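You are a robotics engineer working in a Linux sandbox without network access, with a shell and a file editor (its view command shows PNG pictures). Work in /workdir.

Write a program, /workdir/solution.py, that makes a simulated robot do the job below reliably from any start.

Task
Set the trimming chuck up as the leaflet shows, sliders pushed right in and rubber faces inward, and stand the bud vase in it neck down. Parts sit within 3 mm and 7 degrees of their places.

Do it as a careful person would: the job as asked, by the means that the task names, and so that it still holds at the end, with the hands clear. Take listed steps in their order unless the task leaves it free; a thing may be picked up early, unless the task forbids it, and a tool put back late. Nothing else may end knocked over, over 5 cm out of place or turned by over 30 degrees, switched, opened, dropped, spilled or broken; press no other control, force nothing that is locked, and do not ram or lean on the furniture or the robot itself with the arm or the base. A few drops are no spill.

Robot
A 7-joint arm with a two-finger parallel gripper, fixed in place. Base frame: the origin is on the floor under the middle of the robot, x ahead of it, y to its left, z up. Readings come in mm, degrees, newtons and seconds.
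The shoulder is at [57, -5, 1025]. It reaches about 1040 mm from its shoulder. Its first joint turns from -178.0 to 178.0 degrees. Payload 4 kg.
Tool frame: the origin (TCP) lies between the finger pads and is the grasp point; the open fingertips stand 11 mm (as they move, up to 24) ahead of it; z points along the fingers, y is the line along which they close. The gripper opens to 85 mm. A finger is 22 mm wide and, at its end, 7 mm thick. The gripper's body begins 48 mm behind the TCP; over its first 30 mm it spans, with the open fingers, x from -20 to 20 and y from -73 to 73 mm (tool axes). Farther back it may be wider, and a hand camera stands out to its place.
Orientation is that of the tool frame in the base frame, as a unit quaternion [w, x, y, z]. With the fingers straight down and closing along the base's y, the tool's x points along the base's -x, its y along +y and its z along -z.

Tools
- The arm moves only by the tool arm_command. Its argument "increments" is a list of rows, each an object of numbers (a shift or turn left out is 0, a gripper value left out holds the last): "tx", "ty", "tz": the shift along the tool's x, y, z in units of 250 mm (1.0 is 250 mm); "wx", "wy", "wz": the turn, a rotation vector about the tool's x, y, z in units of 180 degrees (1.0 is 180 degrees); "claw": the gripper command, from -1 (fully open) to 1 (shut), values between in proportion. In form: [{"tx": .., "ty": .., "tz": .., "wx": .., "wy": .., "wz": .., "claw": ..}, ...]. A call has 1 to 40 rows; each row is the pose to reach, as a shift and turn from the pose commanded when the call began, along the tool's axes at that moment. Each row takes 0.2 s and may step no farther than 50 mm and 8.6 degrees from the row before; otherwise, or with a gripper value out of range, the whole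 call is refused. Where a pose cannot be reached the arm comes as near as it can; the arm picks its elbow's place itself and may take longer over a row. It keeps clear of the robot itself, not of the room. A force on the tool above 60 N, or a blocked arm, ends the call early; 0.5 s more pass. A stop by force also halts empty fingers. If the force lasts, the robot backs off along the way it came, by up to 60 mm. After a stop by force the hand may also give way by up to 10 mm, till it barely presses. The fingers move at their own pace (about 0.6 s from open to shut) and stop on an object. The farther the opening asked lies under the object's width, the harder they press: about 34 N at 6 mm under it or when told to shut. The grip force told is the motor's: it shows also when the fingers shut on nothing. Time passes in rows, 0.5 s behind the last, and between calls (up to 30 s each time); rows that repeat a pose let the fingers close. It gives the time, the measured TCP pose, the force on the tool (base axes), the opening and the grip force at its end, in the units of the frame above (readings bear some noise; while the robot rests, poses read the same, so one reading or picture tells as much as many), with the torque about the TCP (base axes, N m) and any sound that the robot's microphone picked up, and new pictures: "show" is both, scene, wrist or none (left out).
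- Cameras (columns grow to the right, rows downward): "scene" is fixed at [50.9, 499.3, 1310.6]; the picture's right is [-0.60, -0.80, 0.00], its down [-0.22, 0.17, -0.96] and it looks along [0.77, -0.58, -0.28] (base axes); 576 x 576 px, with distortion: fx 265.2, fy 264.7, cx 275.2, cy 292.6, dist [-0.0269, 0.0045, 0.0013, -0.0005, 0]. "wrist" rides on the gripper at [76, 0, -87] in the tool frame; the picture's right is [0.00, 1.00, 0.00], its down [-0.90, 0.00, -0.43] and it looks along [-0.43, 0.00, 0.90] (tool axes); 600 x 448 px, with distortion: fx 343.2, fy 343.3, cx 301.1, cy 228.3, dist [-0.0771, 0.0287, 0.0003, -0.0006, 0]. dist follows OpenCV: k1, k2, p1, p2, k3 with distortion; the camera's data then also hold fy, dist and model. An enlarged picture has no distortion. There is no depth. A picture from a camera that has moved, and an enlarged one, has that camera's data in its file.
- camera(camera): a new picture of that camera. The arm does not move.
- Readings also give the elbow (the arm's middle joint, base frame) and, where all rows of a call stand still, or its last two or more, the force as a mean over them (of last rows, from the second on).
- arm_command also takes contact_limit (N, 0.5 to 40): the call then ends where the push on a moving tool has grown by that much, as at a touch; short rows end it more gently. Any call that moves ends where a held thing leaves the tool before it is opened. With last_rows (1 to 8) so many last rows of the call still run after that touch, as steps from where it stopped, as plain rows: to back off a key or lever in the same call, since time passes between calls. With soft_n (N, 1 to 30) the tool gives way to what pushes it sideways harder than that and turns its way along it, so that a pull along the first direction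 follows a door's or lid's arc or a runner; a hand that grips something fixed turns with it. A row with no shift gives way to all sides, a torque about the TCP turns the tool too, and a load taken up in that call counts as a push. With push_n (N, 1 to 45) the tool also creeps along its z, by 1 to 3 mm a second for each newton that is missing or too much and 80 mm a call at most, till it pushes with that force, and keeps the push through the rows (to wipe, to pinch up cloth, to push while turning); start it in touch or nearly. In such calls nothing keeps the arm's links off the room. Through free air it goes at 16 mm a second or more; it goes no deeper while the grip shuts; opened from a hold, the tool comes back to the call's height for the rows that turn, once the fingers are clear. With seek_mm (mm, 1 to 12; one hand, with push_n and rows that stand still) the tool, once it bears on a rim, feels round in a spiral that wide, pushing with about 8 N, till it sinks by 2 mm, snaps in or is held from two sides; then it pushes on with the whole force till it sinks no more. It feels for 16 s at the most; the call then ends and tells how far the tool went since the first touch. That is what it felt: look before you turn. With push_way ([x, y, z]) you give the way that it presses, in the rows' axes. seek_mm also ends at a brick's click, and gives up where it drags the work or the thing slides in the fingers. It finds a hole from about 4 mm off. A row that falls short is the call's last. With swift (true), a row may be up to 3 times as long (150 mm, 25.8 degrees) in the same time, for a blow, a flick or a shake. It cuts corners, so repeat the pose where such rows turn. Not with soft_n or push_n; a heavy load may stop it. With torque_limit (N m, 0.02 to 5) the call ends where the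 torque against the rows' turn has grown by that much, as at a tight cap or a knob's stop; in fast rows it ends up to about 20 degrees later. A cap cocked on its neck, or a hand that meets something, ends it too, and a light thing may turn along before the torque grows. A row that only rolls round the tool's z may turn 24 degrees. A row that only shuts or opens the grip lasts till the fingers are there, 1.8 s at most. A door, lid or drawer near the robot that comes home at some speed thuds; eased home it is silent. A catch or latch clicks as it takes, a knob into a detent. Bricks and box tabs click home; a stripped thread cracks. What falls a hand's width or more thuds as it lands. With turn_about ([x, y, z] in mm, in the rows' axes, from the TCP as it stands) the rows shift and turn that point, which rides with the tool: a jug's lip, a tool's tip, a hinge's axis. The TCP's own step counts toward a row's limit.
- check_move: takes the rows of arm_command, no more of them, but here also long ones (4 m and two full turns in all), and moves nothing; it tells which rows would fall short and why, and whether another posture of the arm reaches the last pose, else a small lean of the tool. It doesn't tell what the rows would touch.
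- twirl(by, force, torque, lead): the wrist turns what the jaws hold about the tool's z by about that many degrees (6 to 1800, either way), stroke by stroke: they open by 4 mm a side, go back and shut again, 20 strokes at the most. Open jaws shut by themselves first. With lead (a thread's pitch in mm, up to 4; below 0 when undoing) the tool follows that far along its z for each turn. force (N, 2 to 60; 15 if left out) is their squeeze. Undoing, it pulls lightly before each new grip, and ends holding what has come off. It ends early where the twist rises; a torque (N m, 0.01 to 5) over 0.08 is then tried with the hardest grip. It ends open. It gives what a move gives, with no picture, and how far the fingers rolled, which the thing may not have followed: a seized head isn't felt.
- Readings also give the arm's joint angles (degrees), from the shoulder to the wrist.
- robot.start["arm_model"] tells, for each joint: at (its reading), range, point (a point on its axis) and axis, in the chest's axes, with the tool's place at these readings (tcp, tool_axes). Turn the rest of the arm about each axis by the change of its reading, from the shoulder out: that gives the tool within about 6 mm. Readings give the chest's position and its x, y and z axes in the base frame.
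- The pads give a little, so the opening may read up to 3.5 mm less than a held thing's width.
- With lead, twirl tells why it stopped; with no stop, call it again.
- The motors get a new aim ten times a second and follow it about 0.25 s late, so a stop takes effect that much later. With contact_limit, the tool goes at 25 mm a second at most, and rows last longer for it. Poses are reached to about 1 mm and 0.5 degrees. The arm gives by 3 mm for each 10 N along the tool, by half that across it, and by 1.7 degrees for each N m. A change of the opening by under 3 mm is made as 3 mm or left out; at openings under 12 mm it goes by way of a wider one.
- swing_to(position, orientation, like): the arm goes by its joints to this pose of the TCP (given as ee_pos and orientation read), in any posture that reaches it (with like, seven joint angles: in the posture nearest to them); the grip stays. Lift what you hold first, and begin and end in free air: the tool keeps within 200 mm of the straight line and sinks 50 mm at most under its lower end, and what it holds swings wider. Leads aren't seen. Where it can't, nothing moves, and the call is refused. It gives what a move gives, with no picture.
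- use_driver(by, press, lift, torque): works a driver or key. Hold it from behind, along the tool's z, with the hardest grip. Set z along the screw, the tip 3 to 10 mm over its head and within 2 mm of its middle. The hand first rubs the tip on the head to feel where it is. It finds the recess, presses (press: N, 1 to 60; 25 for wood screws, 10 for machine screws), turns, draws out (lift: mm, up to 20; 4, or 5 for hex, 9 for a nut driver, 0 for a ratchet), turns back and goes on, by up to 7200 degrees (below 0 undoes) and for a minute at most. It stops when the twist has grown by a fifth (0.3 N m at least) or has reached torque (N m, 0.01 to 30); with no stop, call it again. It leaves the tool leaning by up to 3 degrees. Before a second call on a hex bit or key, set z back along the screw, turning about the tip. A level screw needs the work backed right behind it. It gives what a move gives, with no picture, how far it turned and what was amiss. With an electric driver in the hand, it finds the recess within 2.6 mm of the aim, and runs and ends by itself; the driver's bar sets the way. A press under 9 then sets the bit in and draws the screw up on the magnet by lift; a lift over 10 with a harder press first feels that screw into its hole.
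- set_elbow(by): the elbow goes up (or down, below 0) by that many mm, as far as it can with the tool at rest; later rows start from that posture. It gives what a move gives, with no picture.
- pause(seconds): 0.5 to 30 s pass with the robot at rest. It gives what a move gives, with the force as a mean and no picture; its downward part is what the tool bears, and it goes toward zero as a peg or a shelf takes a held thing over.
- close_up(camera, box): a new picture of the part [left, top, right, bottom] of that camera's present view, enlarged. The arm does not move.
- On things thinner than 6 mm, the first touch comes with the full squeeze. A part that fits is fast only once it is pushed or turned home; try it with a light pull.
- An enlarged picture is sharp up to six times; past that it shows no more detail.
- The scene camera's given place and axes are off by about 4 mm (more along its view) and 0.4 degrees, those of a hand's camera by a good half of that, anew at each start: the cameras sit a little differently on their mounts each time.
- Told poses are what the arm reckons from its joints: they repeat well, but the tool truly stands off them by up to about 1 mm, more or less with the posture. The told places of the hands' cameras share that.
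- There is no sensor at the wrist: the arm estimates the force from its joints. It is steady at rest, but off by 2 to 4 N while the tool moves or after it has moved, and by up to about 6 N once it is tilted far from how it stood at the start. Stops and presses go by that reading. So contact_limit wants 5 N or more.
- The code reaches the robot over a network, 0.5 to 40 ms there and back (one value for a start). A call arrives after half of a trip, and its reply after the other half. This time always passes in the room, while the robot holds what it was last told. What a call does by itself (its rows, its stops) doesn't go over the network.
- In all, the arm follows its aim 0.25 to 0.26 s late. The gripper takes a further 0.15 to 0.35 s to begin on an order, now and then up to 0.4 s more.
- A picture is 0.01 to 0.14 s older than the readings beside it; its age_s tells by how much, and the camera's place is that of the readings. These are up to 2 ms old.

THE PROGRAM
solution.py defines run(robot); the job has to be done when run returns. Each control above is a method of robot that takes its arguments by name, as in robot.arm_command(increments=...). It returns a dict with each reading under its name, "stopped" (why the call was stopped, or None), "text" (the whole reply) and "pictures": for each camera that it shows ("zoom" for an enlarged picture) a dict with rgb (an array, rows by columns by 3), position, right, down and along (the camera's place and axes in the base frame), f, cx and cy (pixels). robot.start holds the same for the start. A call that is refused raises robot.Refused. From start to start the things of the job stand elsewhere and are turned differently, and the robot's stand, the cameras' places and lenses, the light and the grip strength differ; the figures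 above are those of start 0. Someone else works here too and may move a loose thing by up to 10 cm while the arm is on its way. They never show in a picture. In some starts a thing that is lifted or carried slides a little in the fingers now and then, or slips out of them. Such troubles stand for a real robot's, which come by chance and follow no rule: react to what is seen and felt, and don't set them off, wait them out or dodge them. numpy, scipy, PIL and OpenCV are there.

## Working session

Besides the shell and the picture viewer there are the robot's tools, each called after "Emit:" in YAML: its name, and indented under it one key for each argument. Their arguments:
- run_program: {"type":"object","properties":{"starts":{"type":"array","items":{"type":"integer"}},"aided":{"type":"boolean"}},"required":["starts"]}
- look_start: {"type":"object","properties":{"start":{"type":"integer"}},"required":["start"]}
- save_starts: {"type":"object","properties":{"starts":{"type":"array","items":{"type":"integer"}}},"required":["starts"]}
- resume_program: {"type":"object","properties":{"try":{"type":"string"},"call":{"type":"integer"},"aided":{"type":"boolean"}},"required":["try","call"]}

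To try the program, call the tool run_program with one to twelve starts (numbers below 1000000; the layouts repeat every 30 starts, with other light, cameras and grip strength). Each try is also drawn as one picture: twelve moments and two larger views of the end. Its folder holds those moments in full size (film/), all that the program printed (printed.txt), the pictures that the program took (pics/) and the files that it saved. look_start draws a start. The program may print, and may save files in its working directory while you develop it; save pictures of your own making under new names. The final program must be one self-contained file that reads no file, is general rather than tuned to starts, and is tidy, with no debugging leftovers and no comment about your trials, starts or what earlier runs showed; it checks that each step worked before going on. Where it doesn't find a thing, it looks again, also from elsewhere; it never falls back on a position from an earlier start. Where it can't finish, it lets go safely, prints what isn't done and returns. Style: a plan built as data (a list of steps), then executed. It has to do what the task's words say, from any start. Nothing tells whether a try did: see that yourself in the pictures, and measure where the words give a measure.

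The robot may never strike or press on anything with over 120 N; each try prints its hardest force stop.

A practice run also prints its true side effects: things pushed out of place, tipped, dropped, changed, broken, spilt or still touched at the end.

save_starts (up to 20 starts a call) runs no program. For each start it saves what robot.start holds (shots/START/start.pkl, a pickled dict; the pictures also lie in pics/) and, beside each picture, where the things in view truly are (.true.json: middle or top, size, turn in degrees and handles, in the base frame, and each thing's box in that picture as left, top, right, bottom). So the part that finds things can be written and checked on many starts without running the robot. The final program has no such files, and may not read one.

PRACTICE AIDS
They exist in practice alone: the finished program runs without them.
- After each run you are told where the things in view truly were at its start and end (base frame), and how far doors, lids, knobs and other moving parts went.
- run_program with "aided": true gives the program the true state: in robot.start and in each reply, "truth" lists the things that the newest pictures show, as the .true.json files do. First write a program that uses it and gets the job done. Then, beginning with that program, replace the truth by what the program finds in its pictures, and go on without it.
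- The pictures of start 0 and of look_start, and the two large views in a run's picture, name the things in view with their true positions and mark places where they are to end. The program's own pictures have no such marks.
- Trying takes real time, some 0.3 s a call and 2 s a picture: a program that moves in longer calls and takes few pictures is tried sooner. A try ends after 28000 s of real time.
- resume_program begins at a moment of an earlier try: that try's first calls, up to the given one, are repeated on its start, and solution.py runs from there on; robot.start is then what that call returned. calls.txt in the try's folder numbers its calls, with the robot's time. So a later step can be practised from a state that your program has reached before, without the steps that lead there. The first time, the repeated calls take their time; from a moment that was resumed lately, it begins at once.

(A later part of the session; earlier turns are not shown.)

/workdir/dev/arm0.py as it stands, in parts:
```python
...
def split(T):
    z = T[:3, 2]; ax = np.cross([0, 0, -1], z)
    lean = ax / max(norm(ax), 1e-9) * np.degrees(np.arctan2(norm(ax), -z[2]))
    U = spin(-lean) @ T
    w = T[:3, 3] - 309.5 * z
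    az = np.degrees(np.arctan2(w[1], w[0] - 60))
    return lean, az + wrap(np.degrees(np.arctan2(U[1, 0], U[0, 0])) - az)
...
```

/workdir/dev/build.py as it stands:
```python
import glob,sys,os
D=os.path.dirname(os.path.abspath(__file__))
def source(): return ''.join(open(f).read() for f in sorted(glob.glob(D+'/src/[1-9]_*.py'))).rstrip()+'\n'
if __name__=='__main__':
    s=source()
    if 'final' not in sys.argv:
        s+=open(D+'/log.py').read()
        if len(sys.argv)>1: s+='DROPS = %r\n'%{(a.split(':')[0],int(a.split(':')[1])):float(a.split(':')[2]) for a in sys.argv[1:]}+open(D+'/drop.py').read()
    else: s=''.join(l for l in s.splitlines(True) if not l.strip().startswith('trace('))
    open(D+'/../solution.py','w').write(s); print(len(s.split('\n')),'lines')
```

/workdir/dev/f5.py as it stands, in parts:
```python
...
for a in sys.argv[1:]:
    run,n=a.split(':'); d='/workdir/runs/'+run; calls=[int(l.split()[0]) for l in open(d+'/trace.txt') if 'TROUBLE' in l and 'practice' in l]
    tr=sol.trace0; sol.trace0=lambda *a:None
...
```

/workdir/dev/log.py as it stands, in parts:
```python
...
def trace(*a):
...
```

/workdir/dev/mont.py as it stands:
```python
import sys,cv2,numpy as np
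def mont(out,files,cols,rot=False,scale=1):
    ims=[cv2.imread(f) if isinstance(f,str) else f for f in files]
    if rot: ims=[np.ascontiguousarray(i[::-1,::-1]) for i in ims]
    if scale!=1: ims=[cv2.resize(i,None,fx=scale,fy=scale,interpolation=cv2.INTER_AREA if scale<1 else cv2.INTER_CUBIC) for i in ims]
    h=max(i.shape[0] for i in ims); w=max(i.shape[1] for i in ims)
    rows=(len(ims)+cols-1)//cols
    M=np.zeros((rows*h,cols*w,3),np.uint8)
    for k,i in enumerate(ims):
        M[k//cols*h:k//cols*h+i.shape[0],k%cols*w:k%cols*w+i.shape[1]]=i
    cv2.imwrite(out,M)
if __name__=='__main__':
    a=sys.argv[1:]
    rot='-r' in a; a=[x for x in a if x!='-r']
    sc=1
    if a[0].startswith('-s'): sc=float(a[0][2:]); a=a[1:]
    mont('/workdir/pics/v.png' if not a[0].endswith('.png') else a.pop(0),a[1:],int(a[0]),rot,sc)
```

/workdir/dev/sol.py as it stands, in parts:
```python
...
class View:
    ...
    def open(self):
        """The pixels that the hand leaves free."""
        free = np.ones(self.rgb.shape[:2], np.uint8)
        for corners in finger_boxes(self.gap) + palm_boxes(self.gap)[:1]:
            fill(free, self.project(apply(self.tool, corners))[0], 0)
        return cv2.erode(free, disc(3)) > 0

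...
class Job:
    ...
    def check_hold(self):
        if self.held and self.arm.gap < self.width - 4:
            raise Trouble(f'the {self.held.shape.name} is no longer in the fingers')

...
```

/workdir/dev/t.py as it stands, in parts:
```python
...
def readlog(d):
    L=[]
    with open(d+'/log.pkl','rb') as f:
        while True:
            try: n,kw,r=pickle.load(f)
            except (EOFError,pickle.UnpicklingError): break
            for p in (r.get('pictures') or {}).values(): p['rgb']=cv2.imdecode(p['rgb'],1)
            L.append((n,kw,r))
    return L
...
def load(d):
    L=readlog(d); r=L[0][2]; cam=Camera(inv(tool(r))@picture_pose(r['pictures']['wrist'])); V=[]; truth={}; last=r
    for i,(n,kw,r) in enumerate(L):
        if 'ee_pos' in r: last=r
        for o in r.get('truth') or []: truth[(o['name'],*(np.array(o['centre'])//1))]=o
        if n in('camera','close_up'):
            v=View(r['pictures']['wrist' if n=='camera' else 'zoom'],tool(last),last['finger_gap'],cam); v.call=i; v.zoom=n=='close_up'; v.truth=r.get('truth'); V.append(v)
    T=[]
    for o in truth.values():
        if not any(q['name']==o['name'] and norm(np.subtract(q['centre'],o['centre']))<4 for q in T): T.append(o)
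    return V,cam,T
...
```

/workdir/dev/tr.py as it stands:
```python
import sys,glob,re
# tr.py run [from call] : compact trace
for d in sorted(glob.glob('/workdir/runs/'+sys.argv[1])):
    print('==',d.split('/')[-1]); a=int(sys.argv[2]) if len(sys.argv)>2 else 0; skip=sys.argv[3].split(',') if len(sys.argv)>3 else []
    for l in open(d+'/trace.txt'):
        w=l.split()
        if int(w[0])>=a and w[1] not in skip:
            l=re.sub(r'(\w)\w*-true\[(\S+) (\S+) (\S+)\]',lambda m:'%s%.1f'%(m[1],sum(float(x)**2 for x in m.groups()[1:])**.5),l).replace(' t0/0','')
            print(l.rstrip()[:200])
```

Emit:
run_program:
  starts: [2,4,6,8,9,10]
  aided: true

```text
start 2: the program ran to its end; ended at 622 s after 406 calls; force stops 0; side effects: none; picture: runs/032_start2/film.png
truly, at the start (base frame, mm): chuck plate middle [676.0, 156.0, 753.0], turned -89.0 degrees; chuck slider middle [700.0, 417.0, 758.0], turned 10.0 degrees; square rod middle [520.0, -10.0, 781.0], turned -119.0 degrees; chuck jaw middle [601.0, 376.0, 754.0], turned 163.0 degrees; chuck slider middle [666.0, 309.0, 758.0], turned -93.0 degrees; square rod middle [503.0, -42.0, 781.0], turned -119.0 degrees; chuck jaw middle [477.0, 415.0, 754.0], turned -173.0 degrees; chuck slider middle [782.0, 389.0, 758.0], turned 28.0 degrees; square rod middle [485.0, -73.0, 781.0], turned -119.0 degrees; chuck jaw middle [747.0, 331.0, 754.0], turned -32.0 degrees; upturned bud vase middle [699.0, -70.0, 793.0], turned 68.0 degrees; rod block middle [503.0, -42.0, 752.0], turned -119.0 degrees; bisque collar middle [643.0, -53.0, 755.0], turned -65.0 degrees
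truly, at the end (base frame, mm): chuck plate middle [676.0, 156.0, 753.0], turned -89.0 degrees; chuck slider middle [620.0, 155.0, 770.0], turned 1.0 degrees; square rod middle [620.0, 156.0, 803.0], turned -179.0 degrees; chuck jaw middle [699.0, 198.0, 836.0], turned 61.0 degrees; chuck slider middle [703.0, 206.0, 770.0], turned -119.0 degrees; chuck jaw middle [629.0, 156.0, 836.0], turned -179.0 degrees; chuck slider middle [706.0, 109.0, 770.0], turned -59.0 degrees; square rod middle [703.0, 206.0, 803.0], turned -119.0 degrees; chuck jaw middle [701.0, 117.0, 836.0], turned -59.0 degrees; upturned bud vase middle [676.0, 157.0, 820.0], turned 66.0 degrees; leaflet middle [928.0, 164.0, 873.0], turned -89.0 degrees; bisque collar middle [643.0, -53.0, 755.0], turned -65.0 degrees; rod block middle [502.0, -42.0, 752.0], turned -119.0 degrees
Trouble: practice drop of a slider.
Trouble: practice drop of a rod.
Trouble: practice drop of a jaw.
Trouble: practice drop of a vase.
Done: the chuck is set up and the vase stands in it.

start 4: the program ran to its end; ended at 1453 s after 908 calls; force stops 0; side effects: none; picture: runs/032_start4/film.png
truly, at the start (base frame, mm): chuck plate middle [637.0, 164.0, 753.0], turned -94.0 degrees; chuck slider middle [448.0, 389.0, 758.0], turned 65.0 degrees; square rod middle [462.0, 4.0, 781.0], turned -98.0 degrees; chuck jaw middle [418.0, 163.0, 754.0], turned -56.0 degrees; chuck slider middle [687.0, 336.0, 758.0], turned 142.0 degrees; square rod middle [457.0, -32.0, 781.0], turned -98.0 degrees; chuck jaw middle [471.0, 333.0, 754.0], turned -147.0 degrees; chuck slider middle [619.0, 372.0, 758.0], turned 156.0 degrees; square rod middle [452.0, -67.0, 781.0], turned -98.0 degrees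; chuck jaw middle [551.0, 328.0, 754.0], turned -114.0 degrees; upturned bud vase middle [586.0, -32.0, 793.0], turned -145.0 degrees; red thumb nut middle [560.0, -315.0, 876.0], turned -90.0 degrees; rod block middle [457.0, -32.0, 752.0], turned -98.0 degrees; brush bridge middle [560.0, -400.0, 853.0], turned -90.0 degrees; new screen middle [560.0, -400.0, 827.0], turned -90.0 degrees; bisque collar middle [645.0, -40.0, 755.0], turned -90.0 degrees
truly, at the end (base frame, mm): chuck plate middle [636.0, 164.0, 753.0], turned -94.0 degrees; chuck slider middle [661.0, 113.0, 770.0], turned -64.0 degrees; square rod middle [580.0, 168.0, 803.0], turned 176.0 degrees; chuck jaw middle [657.0, 122.0, 836.0], turned -64.0 degrees; chuck slider middle [668.0, 210.0, 770.0], turned 56.0 degrees; square rod middle [660.0, 113.0, 803.0], turned -64.0 degrees; chuck jaw middle [663.0, 202.0, 836.0], turned 56.0 degrees; chuck slider middle [580.0, 168.0, 770.0], turned -4.0 degrees; chuck jaw middle [589.0, 168.0, 836.0], turned 176.0 degrees; upturned bud vase middle [636.0, 164.0, 820.0], turned -134.0 degrees; leaflet middle [879.0, 175.0, 873.0], turned -89.0 degrees; bisque collar middle [645.0, -40.0, 755.0], turned -90.0 degrees; rod block middle [457.0, -32.0, 752.0], turned -98.0 degrees
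Trouble: stopped in row 5: the held thing left the tool; the commanded pose is now the measured one.
Trouble: practice drop of a slider.
Trouble: no good grip on the slider was found.
Trouble: the slider is not where it was seen.
Trouble: practice drop of a rod.
Trouble: the jaw does not go into its place.
Trouble: practice drop of a jaw.
Trouble: a jaw was in the way on the plate.
Trouble: a rod was in the way on the plate.
Trouble: the rod is not where it was seen.
Trouble: the jaw does not go into its place.
Trouble: practice drop of a vase.
Done: the chuck is set up and the vase stands in it.

start 6: the program ran to its end; ended at 1351 s after 692 calls; force stops 0; side effects: chuck jaw on the floor; picture: runs/032_start6/film.png
truly, at the start (base frame, mm): chuck plate middle [570.0, 55.0, 753.0], turned -90.0 degrees; chuck slider middle [362.0, 247.0, 758.0], turned -154.0 degrees; square rod middle [500.0, -119.0, 781.0], turned -113.0 degrees; chuck jaw middle [588.0, 284.0, 754.0], turned 11.0 degrees; chuck slider middle [390.0, 115.0, 758.0], turned -18.0 degrees; square rod middle [486.0, -152.0, 781.0], turned -113.0 degrees; chuck jaw middle [688.0, 258.0, 754.0], turned -4.0 degrees; chuck slider middle [557.0, 213.0, 758.0], turned 1.0 degrees; square rod middle [472.0, -185.0, 781.0], turned -113.0 degrees; chuck jaw middle [684.0, 336.0, 754.0], turned -68.0 degrees; upturned bud vase middle [709.0, -163.0, 793.0], turned -95.0 degrees
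truly, at the end (base frame, mm): chuck plate middle [570.0, 55.0, 753.0], turned -90.0 degrees; chuck slider middle [598.0, 104.0, 770.0], turned -120.0 degrees; square rod middle [599.0, 5.0, 803.0], turned -150.0 degrees; chuck jaw middle [593.0, 94.0, 835.0], turned 60.0 degrees; chuck slider middle [599.0, 5.0, 770.0], turned -60.0 degrees; square rod middle [515.0, 56.0, 803.0], turned -180.0 degrees; chuck jaw middle [525.0, 56.0, 835.0], turned -180.0 degrees; chuck slider middle [514.0, 55.0, 770.0], turned 0.0 degrees; upturned bud vase middle [709.0, -163.0, 793.0], turned -95.0 degrees; bisque collar middle [595.0, -140.0, 755.0], turned -90.0 degrees; torn screen middle [600.0, -320.0, 760.0], turned -90.0 degrees; leaflet middle [832.0, 115.0, 873.0], turned -90.0 degrees; red thumb nut middle [510.0, -415.0, 876.0], turned -90.0 degrees; rod block middle [485.0, -152.0, 752.0], turned -113.0 degrees; leaflet middle [825.0, -530.0, 873.0], turned -90.0 degrees
Trouble: practice drop of a slider.
Trouble: practice drop of a rod.
Trouble: practice drop of a jaw.
Trouble: no loose jaw is in sight.
Trouble: no loose jaw is in sight.
Trouble: no loose jaw is in sight.
Trouble: no loose jaw is in sight.
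Trouble: no loose jaw is in sight.
Trouble: no loose jaw is in sight.
Not done: put a jaw on rod 3, rubber face inward; stand the vase neck down between the jaws

start 8: the program ran to its end; ended at 698 s after 423 calls; force stops 0; side effects: none; picture: runs/032_start8/film.png
truly, at the start (base frame, mm): chuck plate middle [670.0, 155.0, 753.0], turned -90.0 degrees; chuck slider middle [482.0, 321.0, 758.0], turned 177.0 degrees; square rod middle [555.0, -35.0, 781.0], turned -79.0 degrees; chuck jaw middle [561.0, 380.0, 754.0], turned -42.0 degrees; chuck slider middle [598.0, 308.0, 758.0], turned -6.0 degrees; square rod middle [562.0, -70.0, 781.0], turned -79.0 degrees; chuck jaw middle [749.0, 317.0, 754.0], turned -167.0 degrees; chuck slider middle [668.0, 338.0, 758.0], turned -98.0 degrees; square rod middle [569.0, -105.0, 781.0], turned -79.0 degrees; chuck jaw middle [762.0, 415.0, 754.0], turned 99.0 degrees; upturned bud vase middle [736.0, -94.0, 793.0], turned -75.0 degrees; rod block middle [562.0, -70.0, 752.0], turned -79.0 degrees; bisque collar middle [695.0, -40.0, 755.0], turned -90.0 degrees; red thumb nut middle [610.0, -315.0, 876.0], turned -90.0 degrees; torn screen middle [700.0, -220.0, 760.0], turned -90.0 degrees
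truly, at the end (base frame, mm): chuck plate middle [670.0, 155.0, 753.0], turned -90.0 degrees; chuck slider middle [698.0, 204.0, 770.0], turned -120.0 degrees; square rod middle [615.0, 155.0, 803.0], turned -90.0 degrees; chuck jaw middle [695.0, 197.0, 836.0], turned 60.0 degrees; chuck slider middle [698.0, 107.0, 770.0], turned -60.0 degrees; chuck jaw middle [624.0, 155.0, 836.0], turned -180.0 degrees; chuck slider middle [614.0, 155.0, 770.0], turned -180.0 degrees; square rod middle [699.0, 204.0, 803.0], turned -30.0 degrees; chuck jaw middle [694.0, 115.0, 836.0], turned -60.0 degrees; upturned bud vase middle [672.0, 156.0, 820.0], turned -60.0 degrees; leaflet middle [931.0, 164.0, 873.0], turned -89.0 degrees; bisque collar middle [695.0, -40.0, 755.0], turned -90.0 degrees; rod block middle [561.0, -70.0, 752.0], turned -79.0 degrees
Trouble: practice drop of a slider.
Trouble: practice drop of a rod.
Trouble: practice drop of a jaw.
Trouble: practice drop of a vase.
Done: the chuck is set up and the vase stands in it.

start 9: the program ran to its end; ended at 725 s after 450 calls; force stops 0; side effects: none; picture: runs/032_start9/film.png
truly, at the start (base frame, mm): chuck plate middle [670.0, 105.0, 753.0], turned -90.0 degrees; chuck slider middle [614.0, 362.0, 758.0], turned 31.0 degrees; square rod middle [523.0, -59.0, 781.0], turned -74.0 degrees; chuck jaw middle [747.0, 288.0, 754.0], turned 131.0 degrees; chuck slider middle [588.0, 258.0, 758.0], turned -111.0 degrees; square rod middle [533.0, -93.0, 781.0], turned -74.0 degrees; chuck jaw middle [482.0, 134.0, 754.0], turned 105.0 degrees; chuck slider middle [671.0, 286.0, 758.0], turned 6.0 degrees; square rod middle [543.0, -128.0, 781.0], turned -74.0 degrees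; chuck jaw middle [725.0, 384.0, 754.0], turned 89.0 degrees; upturned bud vase middle [776.0, -65.0, 793.0], turned 177.0 degrees; red thumb nut middle [610.0, -365.0, 876.0], turned -90.0 degrees; rod block middle [533.0, -94.0, 752.0], turned -74.0 degrees; brush bridge middle [610.0, -450.0, 853.0], turned -90.0 degrees; torn screen middle [700.0, -270.0, 760.0], turned -90.0 degrees; new screen middle [610.0, -450.0, 827.0], turned -90.0 degrees
truly, at the end (base frame, mm): chuck plate middle [670.0, 105.0, 753.0], turned -90.0 degrees; chuck slider middle [699.0, 56.0, 770.0], turned -60.0 degrees; square rod middle [614.0, 105.0, 803.0], turned -90.0 degrees; chuck jaw middle [623.0, 105.0, 836.0], turned -180.0 degrees; chuck slider middle [699.0, 154.0, 770.0], turned -120.0 degrees; chuck jaw middle [694.0, 146.0, 836.0], turned 60.0 degrees; chuck slider middle [614.0, 105.0, 770.0], turned 0.0 degrees; chuck jaw middle [694.0, 64.0, 836.0], turned -60.0 degrees; upturned bud vase middle [671.0, 105.0, 820.0], turned 38.0 degrees; leaflet middle [923.0, 121.0, 873.0], turned -90.0 degrees; bisque collar middle [694.0, -91.0, 755.0], turned -90.0 degrees; rod block middle [532.0, -94.0, 752.0], turned -74.0 degrees
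Trouble: practice drop of a slider.
Trouble: practice drop of a rod.
Trouble: practice drop of a jaw.
Trouble: practice drop of a vase.
Trouble: the vase does not sit well in the fingers.
Done: the chuck is set up and the vase stands in it.

start 10: the program ran to its end; ended at 764 s after 470 calls; force stops 0; side effects: none; picture: runs/032_start10/film.png
truly, at the start (base frame, mm): chuck plate middle [691.0, 9.0, 753.0], turned -87.0 degrees; chuck slider middle [500.0, 130.0, 758.0], turned -119.0 degrees; square rod middle [508.0, -51.0, 781.0], turned -84.0 degrees; chuck jaw middle [480.0, 13.0, 754.0], turned 81.0 degrees; chuck slider middle [613.0, 206.0, 758.0], turned -28.0 degrees; square rod middle [512.0, -87.0, 781.0], turned -84.0 degrees; chuck jaw middle [561.0, 248.0, 754.0], turned -84.0 degrees; chuck slider middle [700.0, 168.0, 758.0], turned 49.0 degrees; square rod middle [516.0, -123.0, 781.0], turned -84.0 degrees; chuck jaw middle [765.0, 268.0, 754.0], turned 111.0 degrees; upturned bud vase middle [694.0, -183.0, 793.0], turned -96.0 degrees; rod block middle [512.0, -87.0, 752.0], turned -84.0 degrees
truly, at the end (base frame, mm): chuck plate middle [691.0, 9.0, 753.0], turned -87.0 degrees; chuck slider middle [721.0, -39.0, 770.0], turned 123.0 degrees; square rod middle [635.0, 5.0, 803.0], turned -87.0 degrees; chuck jaw middle [716.0, -31.0, 836.0], turned -55.0 degrees; chuck slider middle [635.0, 6.0, 770.0], turned 3.0 degrees; square rod middle [717.0, 58.0, 803.0], turned 153.0 degrees; chuck jaw middle [713.0, 50.0, 836.0], turned 63.0 degrees; chuck slider middle [717.0, 59.0, 770.0], turned 63.0 degrees; chuck jaw middle [644.0, 6.0, 836.0], turned -177.0 degrees; upturned bud vase middle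 [691.0, 8.0, 820.0], turned 108.0 degrees; leaflet middle [929.0, 28.0, 873.0], turned -91.0 degrees; rod block middle [511.0, -87.0, 752.0], turned -84.0 degrees; bisque collar middle [647.0, -208.0, 755.0], turned -61.0 degrees
Trouble: stopped in row 5: the held thing left the tool; the commanded pose is now the measured one.
Trouble: practice drop of a slider.
Trouble: practice drop of a rod.
Trouble: practice drop of a jaw.
Trouble: practice drop of a vase.
Done: the chuck is set up and the vase stands in it.
```

```bash
cd /workdir/dev; cat > n1.py <<'EOF'
from t import *
# natural drops: when after the grip, from what height
for d in sorted(glob.glob('/workdir/runs/0[0-9]*')):
    if not os.path.exists(d+'/trace.txt') or not os.path.exists(d+'/log.pkl'): continue
    T=open(d+'/trace.txt').read().split('\n'); hits=[int(l.split()[0]) for l in T if 'left the tool' in l or 'no longer in the fingers' in l or (len(sys.argv)>1 and 'practice drop of a jaw' in l)]
    if not hits: continue
    R=[]
    with open(d+'/log.pkl','rb') as f:
        while len(R)<=max(hits):
            r=pickle.load(f)[2]; R.append({k:r.get(k) for k in ('clock','ee_pos','finger_gap')})
    for h in hits:
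        g=[int(l.split()[0]) for l in T if ' gripped ' in l and int(l.split()[0])<=h]; step=[l for l in T if ' STEP ' in l and int(l.split()[0])<=h]
        if g and R[h]['clock']: print(os.path.basename(d),h,step[-1][9:24],'dt %.1f'%(R[h]['clock']-R[g[-1]]['clock']),'from',R[g[-1]]['ee_pos'],'moved',np.subtract(R[h]['ee_pos'],R[g[-1]]['ee_pos']).round(), 'PRACTICE'*any(l.split()[:1]==[str(h)] and 'practice' in l for l in T))
EOF
python3 n1.py jaw
```

```text
017_start6 155 put a jaw on ro dt 3.8 from [684.9, 333.7, 769.9] moved [ -88. -148.  127.] 
017_start7 34 push slider 1 r dt 4.6 from [366.2, 376.3, 783.5] moved [ 278. -194.   47.] 
017_start7 83 push slider 1 r dt 3.1 from [571.4, 381.3, 783.8] moved [ 100. -217.   46.] 
017_start8 169 put a jaw on ro dt 2.7 from [561.9, 378.2, 771.5] moved [ 32. -41.  97.] 
018_start28 53 push slider 2 r dt 1.6 from [577.1, 383.3, 782.2] moved [-0. -7. 55.] 
018_start7 109 push slider 3 r dt 3.1 from [587.2, 453.5, 784.1] moved [ -51. -179.   69.] 
019_start18 33 push slider 1 r dt 1.2 from [475.4, 344.3, 782.1] moved [-0.  0. 56.] 
019_start18 218 stand the vase  dt 1.5 from [723.6, -64.2, 850.7] moved [ 0.  0. 55.] 
021_start0 344 stand a rod in  dt 0.8 from [659.8, -108.6, 769.4] moved [-1.  0. 50.] 
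021_start19 236 stand a rod in  dt 0.8 from [474.4, -240.3, 776.7] moved [ 1. -0. 51.] 
021_start19 424 stand a rod in  dt 0.8 from [473.9, -232.9, 774.0] moved [ 1. -0. 52.] 
021_start22 716 put a jaw on ro dt 4.6 from [672.6, 401.4, 770.2] moved [-44. -91. 128.] 
030_start1 327 put a jaw on ro dt 4.9 from [547.2, 269.1, 770.1] moved [  4. -48. 116.] PRACTICE
030_start1 394 put a jaw on ro dt 11.9 from [717.6, 324.2, 769.6] moved [-273. -578.  129.] PRACTICE
030_start14 90 push slider 2 r dt 1.2 from [713.1, 281.6, 786.1] moved [-0. -0. 54.] 
030_start14 557 put a jaw on ro dt 5.4 from [566.7, 358.1, 770.0] moved [ 14. -53. 106.] PRACTICE
030_start14 624 put a jaw on ro dt 7.6 from [659.8, 363.1, 770.2] moved [ -34. -287.  127.] PRACTICE
030_start14 755 stand the vase  dt 1.5 from [473.1, -204.1, 779.3] moved [ 1.  0. 63.] 
030_start21 493 put a jaw on ro dt 5.8 from [629.1, 407.7, 770.8] moved [  9. -47. 107.] PRACTICE
030_start21 565 put a jaw on ro dt 5.3 from [756.3, 403.0, 768.0] moved [-217.  -45.   37.] PRACTICE
030_start7 254 put a jaw on ro dt 6.0 from [487.1, 411.3, 771.8] moved [ 45. -71. 116.] PRACTICE
030_start7 320 put a jaw on ro dt 8.2 from [637.0, 398.0, 772.1] moved [ -87. -195.  127.] PRACTICE
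032_start10 35 push slider 1 r dt 2.3 from [613.1, 204.8, 783.5] moved [ 24. -53.  53.] 
032_start10 317 put a jaw on ro dt 6.5 from [562.2, 245.1, 770.9] moved [  84. -106.  105.] PRACTICE
032_start2 284 put a jaw on ro dt 5.2 from [471.6, 414.5, 770.8] moved [  85. -144.  105.] PRACTICE
032_start4 35 push slider 1 r dt 2.6 from [447.8, 388.2, 783.5] moved [145. -85.  50.] 
032_start4 482 put a jaw on ro dt 45.4 from [419.8, 160.9, 770.5] moved [227.  17. 121.] PRACTICE
032_start6 273 put a jaw on ro dt 6.7 from [684.5, 332.5, 768.9] moved [ -94. -156.  127.] PRACTICE
032_start8 283 put a jaw on ro dt 5.2 from [741.9, 316.2, 768.3] moved [-64. -80. 127.] PRACTICE
032_start9 277 put a jaw on ro dt 6.0 from [742.7, 284.3, 768.9] moved [ -67. -102.  127.] PRACTICE
```

```bash
cd /workdir/dev; S=inspect,plate,fallen,survey,rods,pushed,ref; python3 tr.py 032_start4 20 $S | grep -v "look 0.[89]\|gripped\|hold 0.[89]" | head -110 | cut -c1-125
```

```text
== 032_start4
 26 STEP push slider 1 right in
 26 choose [448.1 389.8 757.9] cost 0.00 0.00 width 20 lean 0.00 None
 35 TROUBLE stopped in row 5: the held thing left the tool; the commanded pose is now the measured one
 66 closer 3 0.96 s0.3 t81/99
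 66 STEP push slider 1 right in
 66 choose [619.4 373.0 757.9] cost 0.00 0.79 width 20 lean 0.00 None
 77 TROUBLE practice drop of a slider
109 closer 3 0.93 s0.4 t81/99
109 STEP push slider 1 right in
109 choose [687.0 337.5 757.9] cost 1.93 0.37 width 32 lean 15.00 None
121 hold 0.78 [-0.2 -0.3 -2.8] 0.03 s0.8 t0/1
123 lowered True [-0.1 0.3 -0.7]
129 confirm 0 0.76 [0.1 -0.1 0.1] [0.0 0.1 -0.0] s1.3
129 STEP push slider 2 right in
129 choose [662.1 298.0 757.9] cost 1.51 0.38 width 20 lean 15.00 None
143 lowered True [-0.3 -0.1 0.1]
149 confirm 1 0.75 [1.0 -0.1 0.0] [-0.0 0.1 0.6] s0.1
149 STEP push slider 3 right in
149 way out 0.30 32 0.00
160 way out 0.00 32 0.00
172 way out 0.00 32 0.00
183 way out 0.00 32 0.00
194 way out 0.00 32 0.00
205 TROUBLE no good grip on the slider was found
233 STEP push slider 3 right in
233 choose [520.9 -166.6 757.7] cost 1.02 0.00 width 20 lean 0.00 None
236 look 0.55 s6.5 t0/99
236 TROUBLE the slider is not where it was seen
270 closer 3 0.93 s0.7 t81/99
270 STEP push slider 3 right in
270 choose [520.5 -165.8 752.5] cost 1.43 10.07 width 32 lean 90.00 [462.5 242.5 752.5]
282 choose [462.5 242.5 752.5] cost 2.88 4.85 width 32 lean 60.00 [462.5 242.5 757.7]
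293 choose [462.5 242.5 757.7] cost 0.00 0.00 width 20 lean 0.00 None
307 lowered True [0.3 0.0 0.1]
313 confirm 2 0.84 [0.2 -0.2 0.1] [0.1 -0.1 0.0] s0.8
313 STEP stand a rod in slider 1
335 choose [452.2 -67.1 780.7] cost 0.00 0.00 width 10 lean 0.00 None
348 lowered True [0.1 0.2 -1.1]
351 confirm 0 0.96 [0.2 -0.6 -0.0] [0.7 0.4 1.2] r0.9 t1/0
351 STEP stand a rod in slider 2
351 choose [457.1 -31.4 780.7] cost 0.00 0.00 width 10 lean 0.00 None
362 TROUBLE practice drop of a rod
393 closer 3 0.91 r0.5
393 STEP stand a rod in slider 2
393 choose [462.1 3.8 780.8] cost 0.00 0.00 width 10 lean 0.00 None
407 lowered True [-0.3 -0.1 -0.2]
410 confirm 1 0.90 [0.1 -0.1 -0.0] [0.2 0.2 -0.1] r0.3
410 STEP stand a rod in slider 3
410 choose [528.5 83.1 774.8] cost 0.00 0.00 width 10 lean 0.00 None
413 look 1.00 r0.4
423 lowered True [-0.5 -0.1 0.3]
426 confirm 2 0.69 [-0.3 -0.2 -0.0] [0.2 -0.1 0.1] r0.8
426 STEP put a jaw on rod 1, rubber face inward
426 choose [417.8 163.5 753.8] cost 0.11 1.10 width 22 lean 0.00 None
437 hold 0.71 [-0.0 0.6 -10.7] 0.01 j0.6 t0/10
442 lowered True [0.1 -0.3 7.3]
447 lowered False [-0.3 -0.4 -14.9]
452 lowered False [0.1 -0.3 -14.7]
457 lowered False [-0.4 0.1 -14.7]
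462 lowered False [-0.2 0.1 -14.5]
467 lowered False [-0.2 -0.4 -14.2]
472 lowered False [-0.3 -0.4 -15.1]
477 lowered False [-0.3 -0.2 -14.2]
478 TROUBLE the jaw does not go into its place
482 TROUBLE practice drop of a jaw
513 closer 3 0.88 j1.7 t3/3
513 STEP push slider 1 right in
513 way out 0.16 39 0.16
525 TROUBLE a jaw was in the way on the plate
558 closer 3 0.88 j1.5
565 closer 3 0.86 r1.5 t67/112
565 STEP push slider 1 right in
565 way out 0.30 10 0.00
576 TROUBLE a rod was in the way on the plate
611 closer 3 0.89 j1.5
611 STEP push slider 1 right in
611 shove 1.11 [-1.5 -1.2 -1.1]
619 confirm 0 0.85 [1.2 -0.2 0.2] [-0.0 -0.2 1.6] s1.2
619 STEP stand a rod in slider 1
619 choose [457.0 -31.9 779.6] cost 0.00 0.00 width 10 lean 0.00 None
622 look 0.38 r192.6 t0/180
622 TROUBLE the rod is not where it was seen
654 closer 3 0.90 j1.1
662 closer 3 0.81 r1.1 t0/180
662 STEP stand a rod in slider 1
662 choose [461.5 -224.0 774.0] cost 0.00 0.00 width 10 lean 0.00 None
676 lowered True [-0.2 0.6 -0.5]
679 confirm 0 0.90 [0.3 -0.5 -0.0] [0.6 -0.1 0.7] r1.4 t1/180
679 STEP put a jaw on rod 1, rubber face inward
679 choose [471.4 333.6 753.0] cost 0.00 1.86 width 22 lean 0.00 None
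690 hold 0.58 [0.1 -1.2 -7.8] -0.01 j6.4 t0/13
693 hold 0.67 [0.0 -0.1 -1.0] -0.00 j5.8 t0/13
695 lowered True [0.6 0.6 20.8]
698 hold 0.65 [0.0 -0.1 -0.5] -0.00 j5.3 t0/14
700 lowered True [0.5 -0.4 20.2]
703 hold 0.69 [0.0 0.2 -0.4] -0.00 j4.8 t0/13
705 lowered True [0.2 0.7 19.8]
708 hold 0.67 [0.0 0.1 0.9] -0.00 j5.4 t0/13
710 lowered True [0.0 0.4 12.4]
713 hold 0.67 [0.0 -0.2 -0.5] -0.00 j4.8 t0/13
715 lowered True [1.0 0.9 30.3]
718 hold 0.65 [0.0 0.1 -0.1] -0.00 j5.1 t0/13
720 lowered True [0.3 0.0 22.3]
723 hold 0.66 [-0.0 -0.1 -0.7] -0.00 j4.4 t0/13
725 lowered True [1.0 -0.3 21.6]
728 hold 0.67 [-0.1 0.4 -3.5] 0.01 j1.7 t0/13
730 lowered True [0.2 -0.2 18.1]
731 TROUBLE the jaw does not go into its place
765 closer 3 0.93 j0.2
```

```bash
cd /workdir; wc -l dev/src/*; cat dev/src/1_frames.py dev/src/2_shapes.py
```

```text
   68 dev/src/1_frames.py
  234 dev/src/2_shapes.py
  251 dev/src/3_vision.py
  298 dev/src/4_finders.py
   61 dev/src/5_reach.py
  166 dev/src/6_planner.py
   88 dev/src/7_arm.py
  591 dev/src/8_job.py
 1757 total
"""Sets up the trimming chuck (sliders, rods, jaws) and stands the bud vase in it, neck down.

Lengths are in mm and angles in degrees. A pose is a 4 x 4 matrix, in the base frame unless said.
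The wrist camera finds the parts by fitting their shapes to its pictures; PLAN, at the end of the
file, lists the steps.
"""
from dataclasses import dataclass
from functools import cached_property, lru_cache
from itertools import permutations, product
from typing import Callable, NamedTuple

import cv2
import numpy as np
from numpy.linalg import inv, norm
from scipy import ndimage
from scipy.spatial import ConvexHull
from scipy.spatial.transform import Rotation


class Trouble(Exception):
    """A step did not go as it should."""


# ---------------------------------------------------------------------------------------- poses

def frame(rotation=np.eye(3), origin=(0, 0, 0)):
    pose = np.eye(4)
    pose[:3, :3], pose[:3, 3] = rotation, origin
    return pose


def shift(x=0.0, y=0.0, z=0.0):
    return frame(origin=(x, y, z))


def spin(vector):
    return frame(cv2.Rodrigues(np.radians(np.asarray(vector, float)))[0])


def turn(x=0.0, y=0.0, z=0.0):
    return spin((x, y, z))


def twist(six):
    return shift(*six[:3]) @ spin(six[3:6])


def rotvec(pose):
    return Rotation.from_matrix(pose[:3, :3]).as_rotvec(degrees=True)


def apply(pose, points):
    return np.asarray(points, float) @ pose[:3, :3].T + pose[:3, 3]


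def wrap(angle):
    return (angle + 180) % 360 - 180


def heading(vector):
    return np.degrees(np.arctan2(vector[1], vector[0]))


def apart(a, b):
    """The distance and the angle between two poses."""
    return norm(a[:3, 3] - b[:3, 3]), norm(rotvec(inv(a) @ b))


# --------------------------------------------------------------------------------------- shapes

def box(x0, x1, y0, y1, z0, z1):
    return np.array(list(product((x0, x1), (y0, y1), (z0, z1))), float)


def rectangle(a, b, x=0.0):
    return [(x + a, b), (x - a, b), (x - a, -b), (x + a, -b)]


def arc(radius, angles):
    return [(radius * np.cos(a), radius * np.sin(a)) for a in np.radians(angles)]


def prism(corners, z0, z1):
    return np.array([(x, y, z) for x, y in corners for z in (z0, z1)], float)


def chain(corners, z, trim=0.0):
    """The edges from corner to corner at one height, each shortened at both ends."""
    points = np.array([(x, y, z) for x, y in corners], float)
    ways = [(b - a) / norm(b - a) for a, b in zip(points, points[1:])]
    return [(a + trim * way, b - trim * way) for a, b, way in zip(points, points[1:], ways)]


def ring(corners, z, trim=0.0):
    return chain(corners + corners[:1], z, trim)


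def posts(corners, z0, z1):
    return [((x, y, z0), (x, y, z1)) for x, y in corners]


def half_spaces(corners):
    return np.unique(ConvexHull(corners).equations.round(6), axis=0)


def yaws(count):
    return [turn(z=360 * k / count) for k in range(count)]


class Shape:
    """A rigid thing: convex pieces with their colours, and the edges that a picture shows of it.

    likes: turns after which it looks the same; rests: turns in which it can lie on a flat top;
    holds: (closing direction about z, width there, point between the pads, bites beyond it).
    """

    def __init__(self, name, pieces, edges, solids=None, likes=None, rests=(), holds=(), spacing=1.5):
        self.name, self.pieces, self.holds = name, pieces, holds
        self.solids = [half_spaces(s) for s in solids or [corners for corners, _ in pieces]]
        self.corners = np.vstack([corners for corners, _ in pieces])
        self.middle = (self.corners.min(0) + self.corners.max(0)) / 2
        self.radius = norm(self.corners - self.middle, axis=1).max()
        self.colour = pieces[0][1]
        self.likes = [shift(*self.middle) @ like @ shift(*-self.middle) for like in likes or [np.eye(4)]]
        self.rests = [self.laid(rest) for rest in [np.eye(4), *rests]]
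        points, tangents = [], []
        for a, b in np.array(edges, float):
            count = max(1, round(norm(b - a) / spacing))
            points += [a + (b - a) * (0.08 + 0.84 * (k + 0.5) / count) for k in range(count)]
            tangents += [(b - a) / norm(b - a)] * count
        self.points, self.tangents = np.array(points), np.array(tangents)

    def laid(self, rotation):
        """The pose with this turn in which the thing lies on the plane z = 0, over the origin."""
        pose = rotation @ shift(*-self.middle)
        return shift(z=-apply(pose, self.corners)[:, 2].min()) @ pose

    def outline(self, eye):
        """Points on the edges that may show from eye, and the edges' directions there."""
        return self.points, self.tangents


class Round(Shape):
    """A thing turned about z, given by its profile of (radius, height)."""

    def __init__(self, name, profile, waist, colour, **rest):
        around = np.arange(0, 360, 15)
        pieces = [(np.array([(x, y, z) for r, z in part for x, y in arc(r, around)]), colour)
                  for part in (profile[waist:], profile[:waist + 1])]
        super().__init__(name, pieces, ring(arc(profile[-1][0], np.arange(0, 360, 6)), profile[-1][1]), **rest)
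        radii, heights = np.array(profile, float).T
        self.heights = np.arange(0.5, heights[-1] - 0.5, 0.05)
        self.radii = ndimage.gaussian_filter1d(np.interp(self.heights, heights, radii), 16, mode='nearest')
        self.solids = [half_spaces(pieces[0][0] * (0.97, 0.97, 1))]

    def outline(self, eye):
        slope = np.gradient(self.radii, self.heights)
        cosine = (self.radii - slope * (self.heights - eye[2])) / max(norm(eye[:2]), 1e-6)
        seen = abs(cosine) < 1
        points, tangents = [self.points], [self.tangents]
        for side in (1, -1):
            angle = np.radians(heading(eye)) + side * np.arccos(cosine[seen])
            outward = np.c_[np.cos(angle), np.sin(angle)]
            rim = np.c_[outward * self.radii[seen, None], self.heights[seen]]
            spaced = np.flatnonzero(np.diff(np.cumsum(norm(np.diff(rim, axis=0), axis=1)) // 2))
            along = np.cross(np.c_[outward, -slope[seen]], rim - eye)[spaced]
            points.append(rim[spaced])
            tangents.append(along / norm(along, axis=1, keepdims=True))
        return np.vstack(points), np.vstack(tangents)


PLATE_RADIUS, PLATE_TOP, HUB_TOP, SLOT_FLOOR = 115.0, 25.25, 27.0, 12.2
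SLOT_MOUTH, SLOT_HOME = 98.0, 56.0            # a slider's distance from the plate's middle
ROD_FOOT, JAW_FOOT, JAW_HOLE = 28.2, 82.2, 8.0
BLOCK_HOLES = [shift(x, 0, 6) for x in (-36, 0, 36)]


def make_plate():
    hub = arc(40 / np.cos(np.pi / 6), np.arange(30, 390, 60))
    rim = arc(114.45, np.linspace(9, 111, 35))
    edges, solids = ring(hub, HUB_TOP), [prism(hub, 0, HUB_TOP)]
    slot = chain(rim, PLATE_TOP) + chain(arc(114.7, np.linspace(-7, 7, 6)), 12.5)
    walls = [prism(rim[::3] + [rim[-1], (113, 15.8), (9.1, 15.8), (-42.8, 105.8)], 0, 25)]
    for side in (1, -1):
        for x0, y0, x1, y1, z in ((40, 11.1, 73, 11.1, 26.5), (40, 18.6, 78, 18.6, 26.8), (78, 15.1, 78, 18.6, 26.8),
                                  (78, 15.8, 113, 15.8, 25), (78, 15.8, 113, 15.8, 12.8)):
            slot += chain([(x0, side * y0), (x1, side * y1)], z)
        walls.append(box(40, 73, side * 11.1, side * 18.6, 22, 26.6))
    for third in yaws(3):
        edges += [apply(third, edge) for edge in slot]
        solids += [apply(third, wall) for wall in walls]
    pieces = [prism(arc(PLATE_RADIUS, np.arange(0, 360, 10)), 0, PLATE_TOP), prism(hub, 0, HUB_TOP)]
    pieces += [apply(third, box(40, 78, -18.6, 18.6, 0, HUB_TOP)) for third in yaws(3)]
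    return Shape('plate', [(piece, 'grey') for piece in pieces], edges, solids, likes=yaws(3), spacing=3.0)


def make_slider():
    edges = (ring(rectangle(15.2, 9.2), 36, 1.5) + ring(rectangle(16, 15), 5, 3) + ring(rectangle(16, 15), 0, 3)
             + ring(rectangle(6.9, 6.9), 36) + ring(rectangle(5.3, 5.3), 34.5) + posts(rectangle(15.6, 9.6), 7, 34))
    foot = box(-16, 16, -15, 15, 0, 5)
    solids = [foot, box(-15.4, 15.4, -9.4, 9.4, 0, 33.5)]
    for side in (1, -1):
        solids += [box(side * 6.3, side * 15.4, -9.4, 9.4, 0, 36), box(-15.4, 15.4, side * 6.3, side * 9.4, 0, 36)]
    return Shape('slider', [(box(-16, 16, -10, 10, 0, 36), 'blue'), (foot, 'blue')], edges, solids, likes=yaws(2),
                 rests=[turn(y=90), turn(x=99.2), turn(x=180)],
                 holds=[(0, 20, (0, 0, 26), (7, 3, -1)), (90, 32, (0, 0, 26), (7, 3, -1))])


def make_rod():
    edges = posts(rectangle(5, 5), 2, 68)
    for half, z in ((4, 0), (5, 1), (5, 69), (4, 70)):
        edges += ring(rectangle(half, half), z)
    solid = np.vstack([box(-5, 5, -5, 5, 1, 69), box(-4, 4, -4, 4, 0, 70)])
    return Shape('rod', [(box(-5, 5, -5, 5, 0, 70), 'steel')], edges, [solid],
                 likes=[yaw @ end for end in (np.eye(4), turn(x=180)) for yaw in yaws(4)], rests=[turn(y=90)],
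                 holds=[(0, 10, (0, 0, height), (10, 6, 2, -0.5, -3.5, -7.5)) for height in (56, 40, 72)])


def make_jaw():
    body = rectangle(16.75, 11, 2.25)
    rubber = np.vstack([box(-19, -14.5, -10.5, 10.5, 0, 20), [(-14.5, 10.5, 28), (-14.5, -10.5, 28)]])
    edges = (ring(rectangle(16.3, 10.55, 2.25), 27.65) + ring(body, 0) + posts(body, 1, 27)
             + ring(rectangle(6.9, 6.9, JAW_HOLE), 0) + posts([(-19, 10.5), (-19, -10.5)], 0, 20)
             + chain([(-19, 10.5), (-19, -10.5)], 0) + chain([(-19, 10.5), (-19, -10.5)], 20))
    pieces = [(prism(body, 0, 28), 'orange'), (rubber, 'dark')]
    return Shape('jaw', pieces, edges, [prism(body, 0, 27.5), rubber],
                 rests=[turn(x=90), turn(x=-90), turn(x=180), turn(y=90), turn(y=-90)],
                 holds=[(0, 22, (3, 0, 14), (7, 3, -1)), (90, 38, (0, 0, 14), (7, 3, -1))])


def make_block():
    edges = ring(rectangle(57.5, 23), 24, 4) + ring(rectangle(57.5, 23), 0, 4)
    for hole in BLOCK_HOLES:
        edges += ring(rectangle(6.7, 6.7, hole[0, 3]), 24)
    return Shape('block', [(box(-57.5, 57.5, -23, 23, 0, 24), 'wood')], edges, likes=yaws(2), spacing=2.5)


def make_vase():
    profile = [(13, 0), (14.5, 1.5), (14.5, 3), (12, 8), (11.5, 24), (13.5, 30), (24, 47), (28, 55), (28, 97.5),
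               (27.1, 100), (25.3, 103), (23.3, 106)]
    return Round('vase', profile, 4, 'pale', likes=yaws(24), rests=[turn(y=90), turn(x=180)],
                 holds=[(0, 56, (0, 0, 93), (6, 3)), (0, 56, (0, 0, 76), (12,)), (0, 25, (0, 0, 17), (12, 7))])


PLATE, SLIDER, ROD, JAW, BLOCK, VASE = make_plate(), make_slider(), make_rod(), make_jaw(), make_block(), make_vase()
SLIDER_HEAD = Shape('slider', [(box(-16, 16, -10, 10, 14, 36), 'blue')], ring(rectangle(16, 10), 36))    # over the slot


def seat(shape, slot):
    """Where a part belongs, in the plate's frame."""
    along = {SLIDER: shift(SLOT_HOME, 0, SLOT_FLOOR), ROD: shift(SLOT_HOME, 0, ROD_FOOT),
             JAW: shift(SLOT_HOME - JAW_HOLE, 0, JAW_FOOT), VASE: shift(z=HUB_TOP)}
    return turn(z=120 * slot) @ along[shape]


def seated(shape, slot, pose):
    """Whether a part at this pose in the plate's frame is in its place, as closely as pictures tell."""
    goal = seat(shape, slot)
    return (norm(apply(pose, shape.middle) - apply(goal, shape.middle)) < (2.2 if shape is SLIDER else 4)
            and min(apart(pose @ like, goal)[1] for like in shape.likes) < 10)


def fingertip(gap):
    """How far the fingertips stand ahead of the TCP."""
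    return min(24.0, 11 + 57.15 * (np.sqrt(1 - (gap / 114.3 - 0.096) ** 2) - 0.76))


def finger_boxes(gap):
    """Pads, backings and knuckles, in the tool frame."""
    tip, half = fingertip(gap), gap / 2
    return [box(-x, x, side * (half + y0), side * (half + y1), tip - z0, tip - z1) for side in (1, -1)
            for x, y0, y1, z0, z1 in ((11, 0, 7.5, 38, 0), (8, 7, 14, 38, 6), (15, 1, 31, 56, 33))]


def palm_boxes(gap):
    """Links, body, camera and wrist, in the tool frame."""
    wide = 54 + gap / 4
    return [box(-20, 20, -wide, wide, -100, -48), box(-45, 45, -48, 48, -330, -98), box(-52, -27, -20, 20, -120, -76),
            box(35, 102, -26, 26, -129, -76), box(35, 81, -50, 50, -167, -135)]


@dataclass(eq=False)
class Thing:
    shape: Shape
    pose: np.ndarray

    @property
    def middle(self):
        return apply(self.pose, self.shape.middle)

    @property
    def summit(self):
        """The point of its surface over its middle."""
        planes = half_spaces(apply(self.pose, self.shape.corners))
        planes = planes[planes[:, 2] > 0.01]
        return self.middle + (0, 0, (-(planes[:, :3] @ self.middle + planes[:, 3]) / planes[:, 2]).min())

    @property
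    def upright(self):
        return self.pose[2, 2] > 0.97
```

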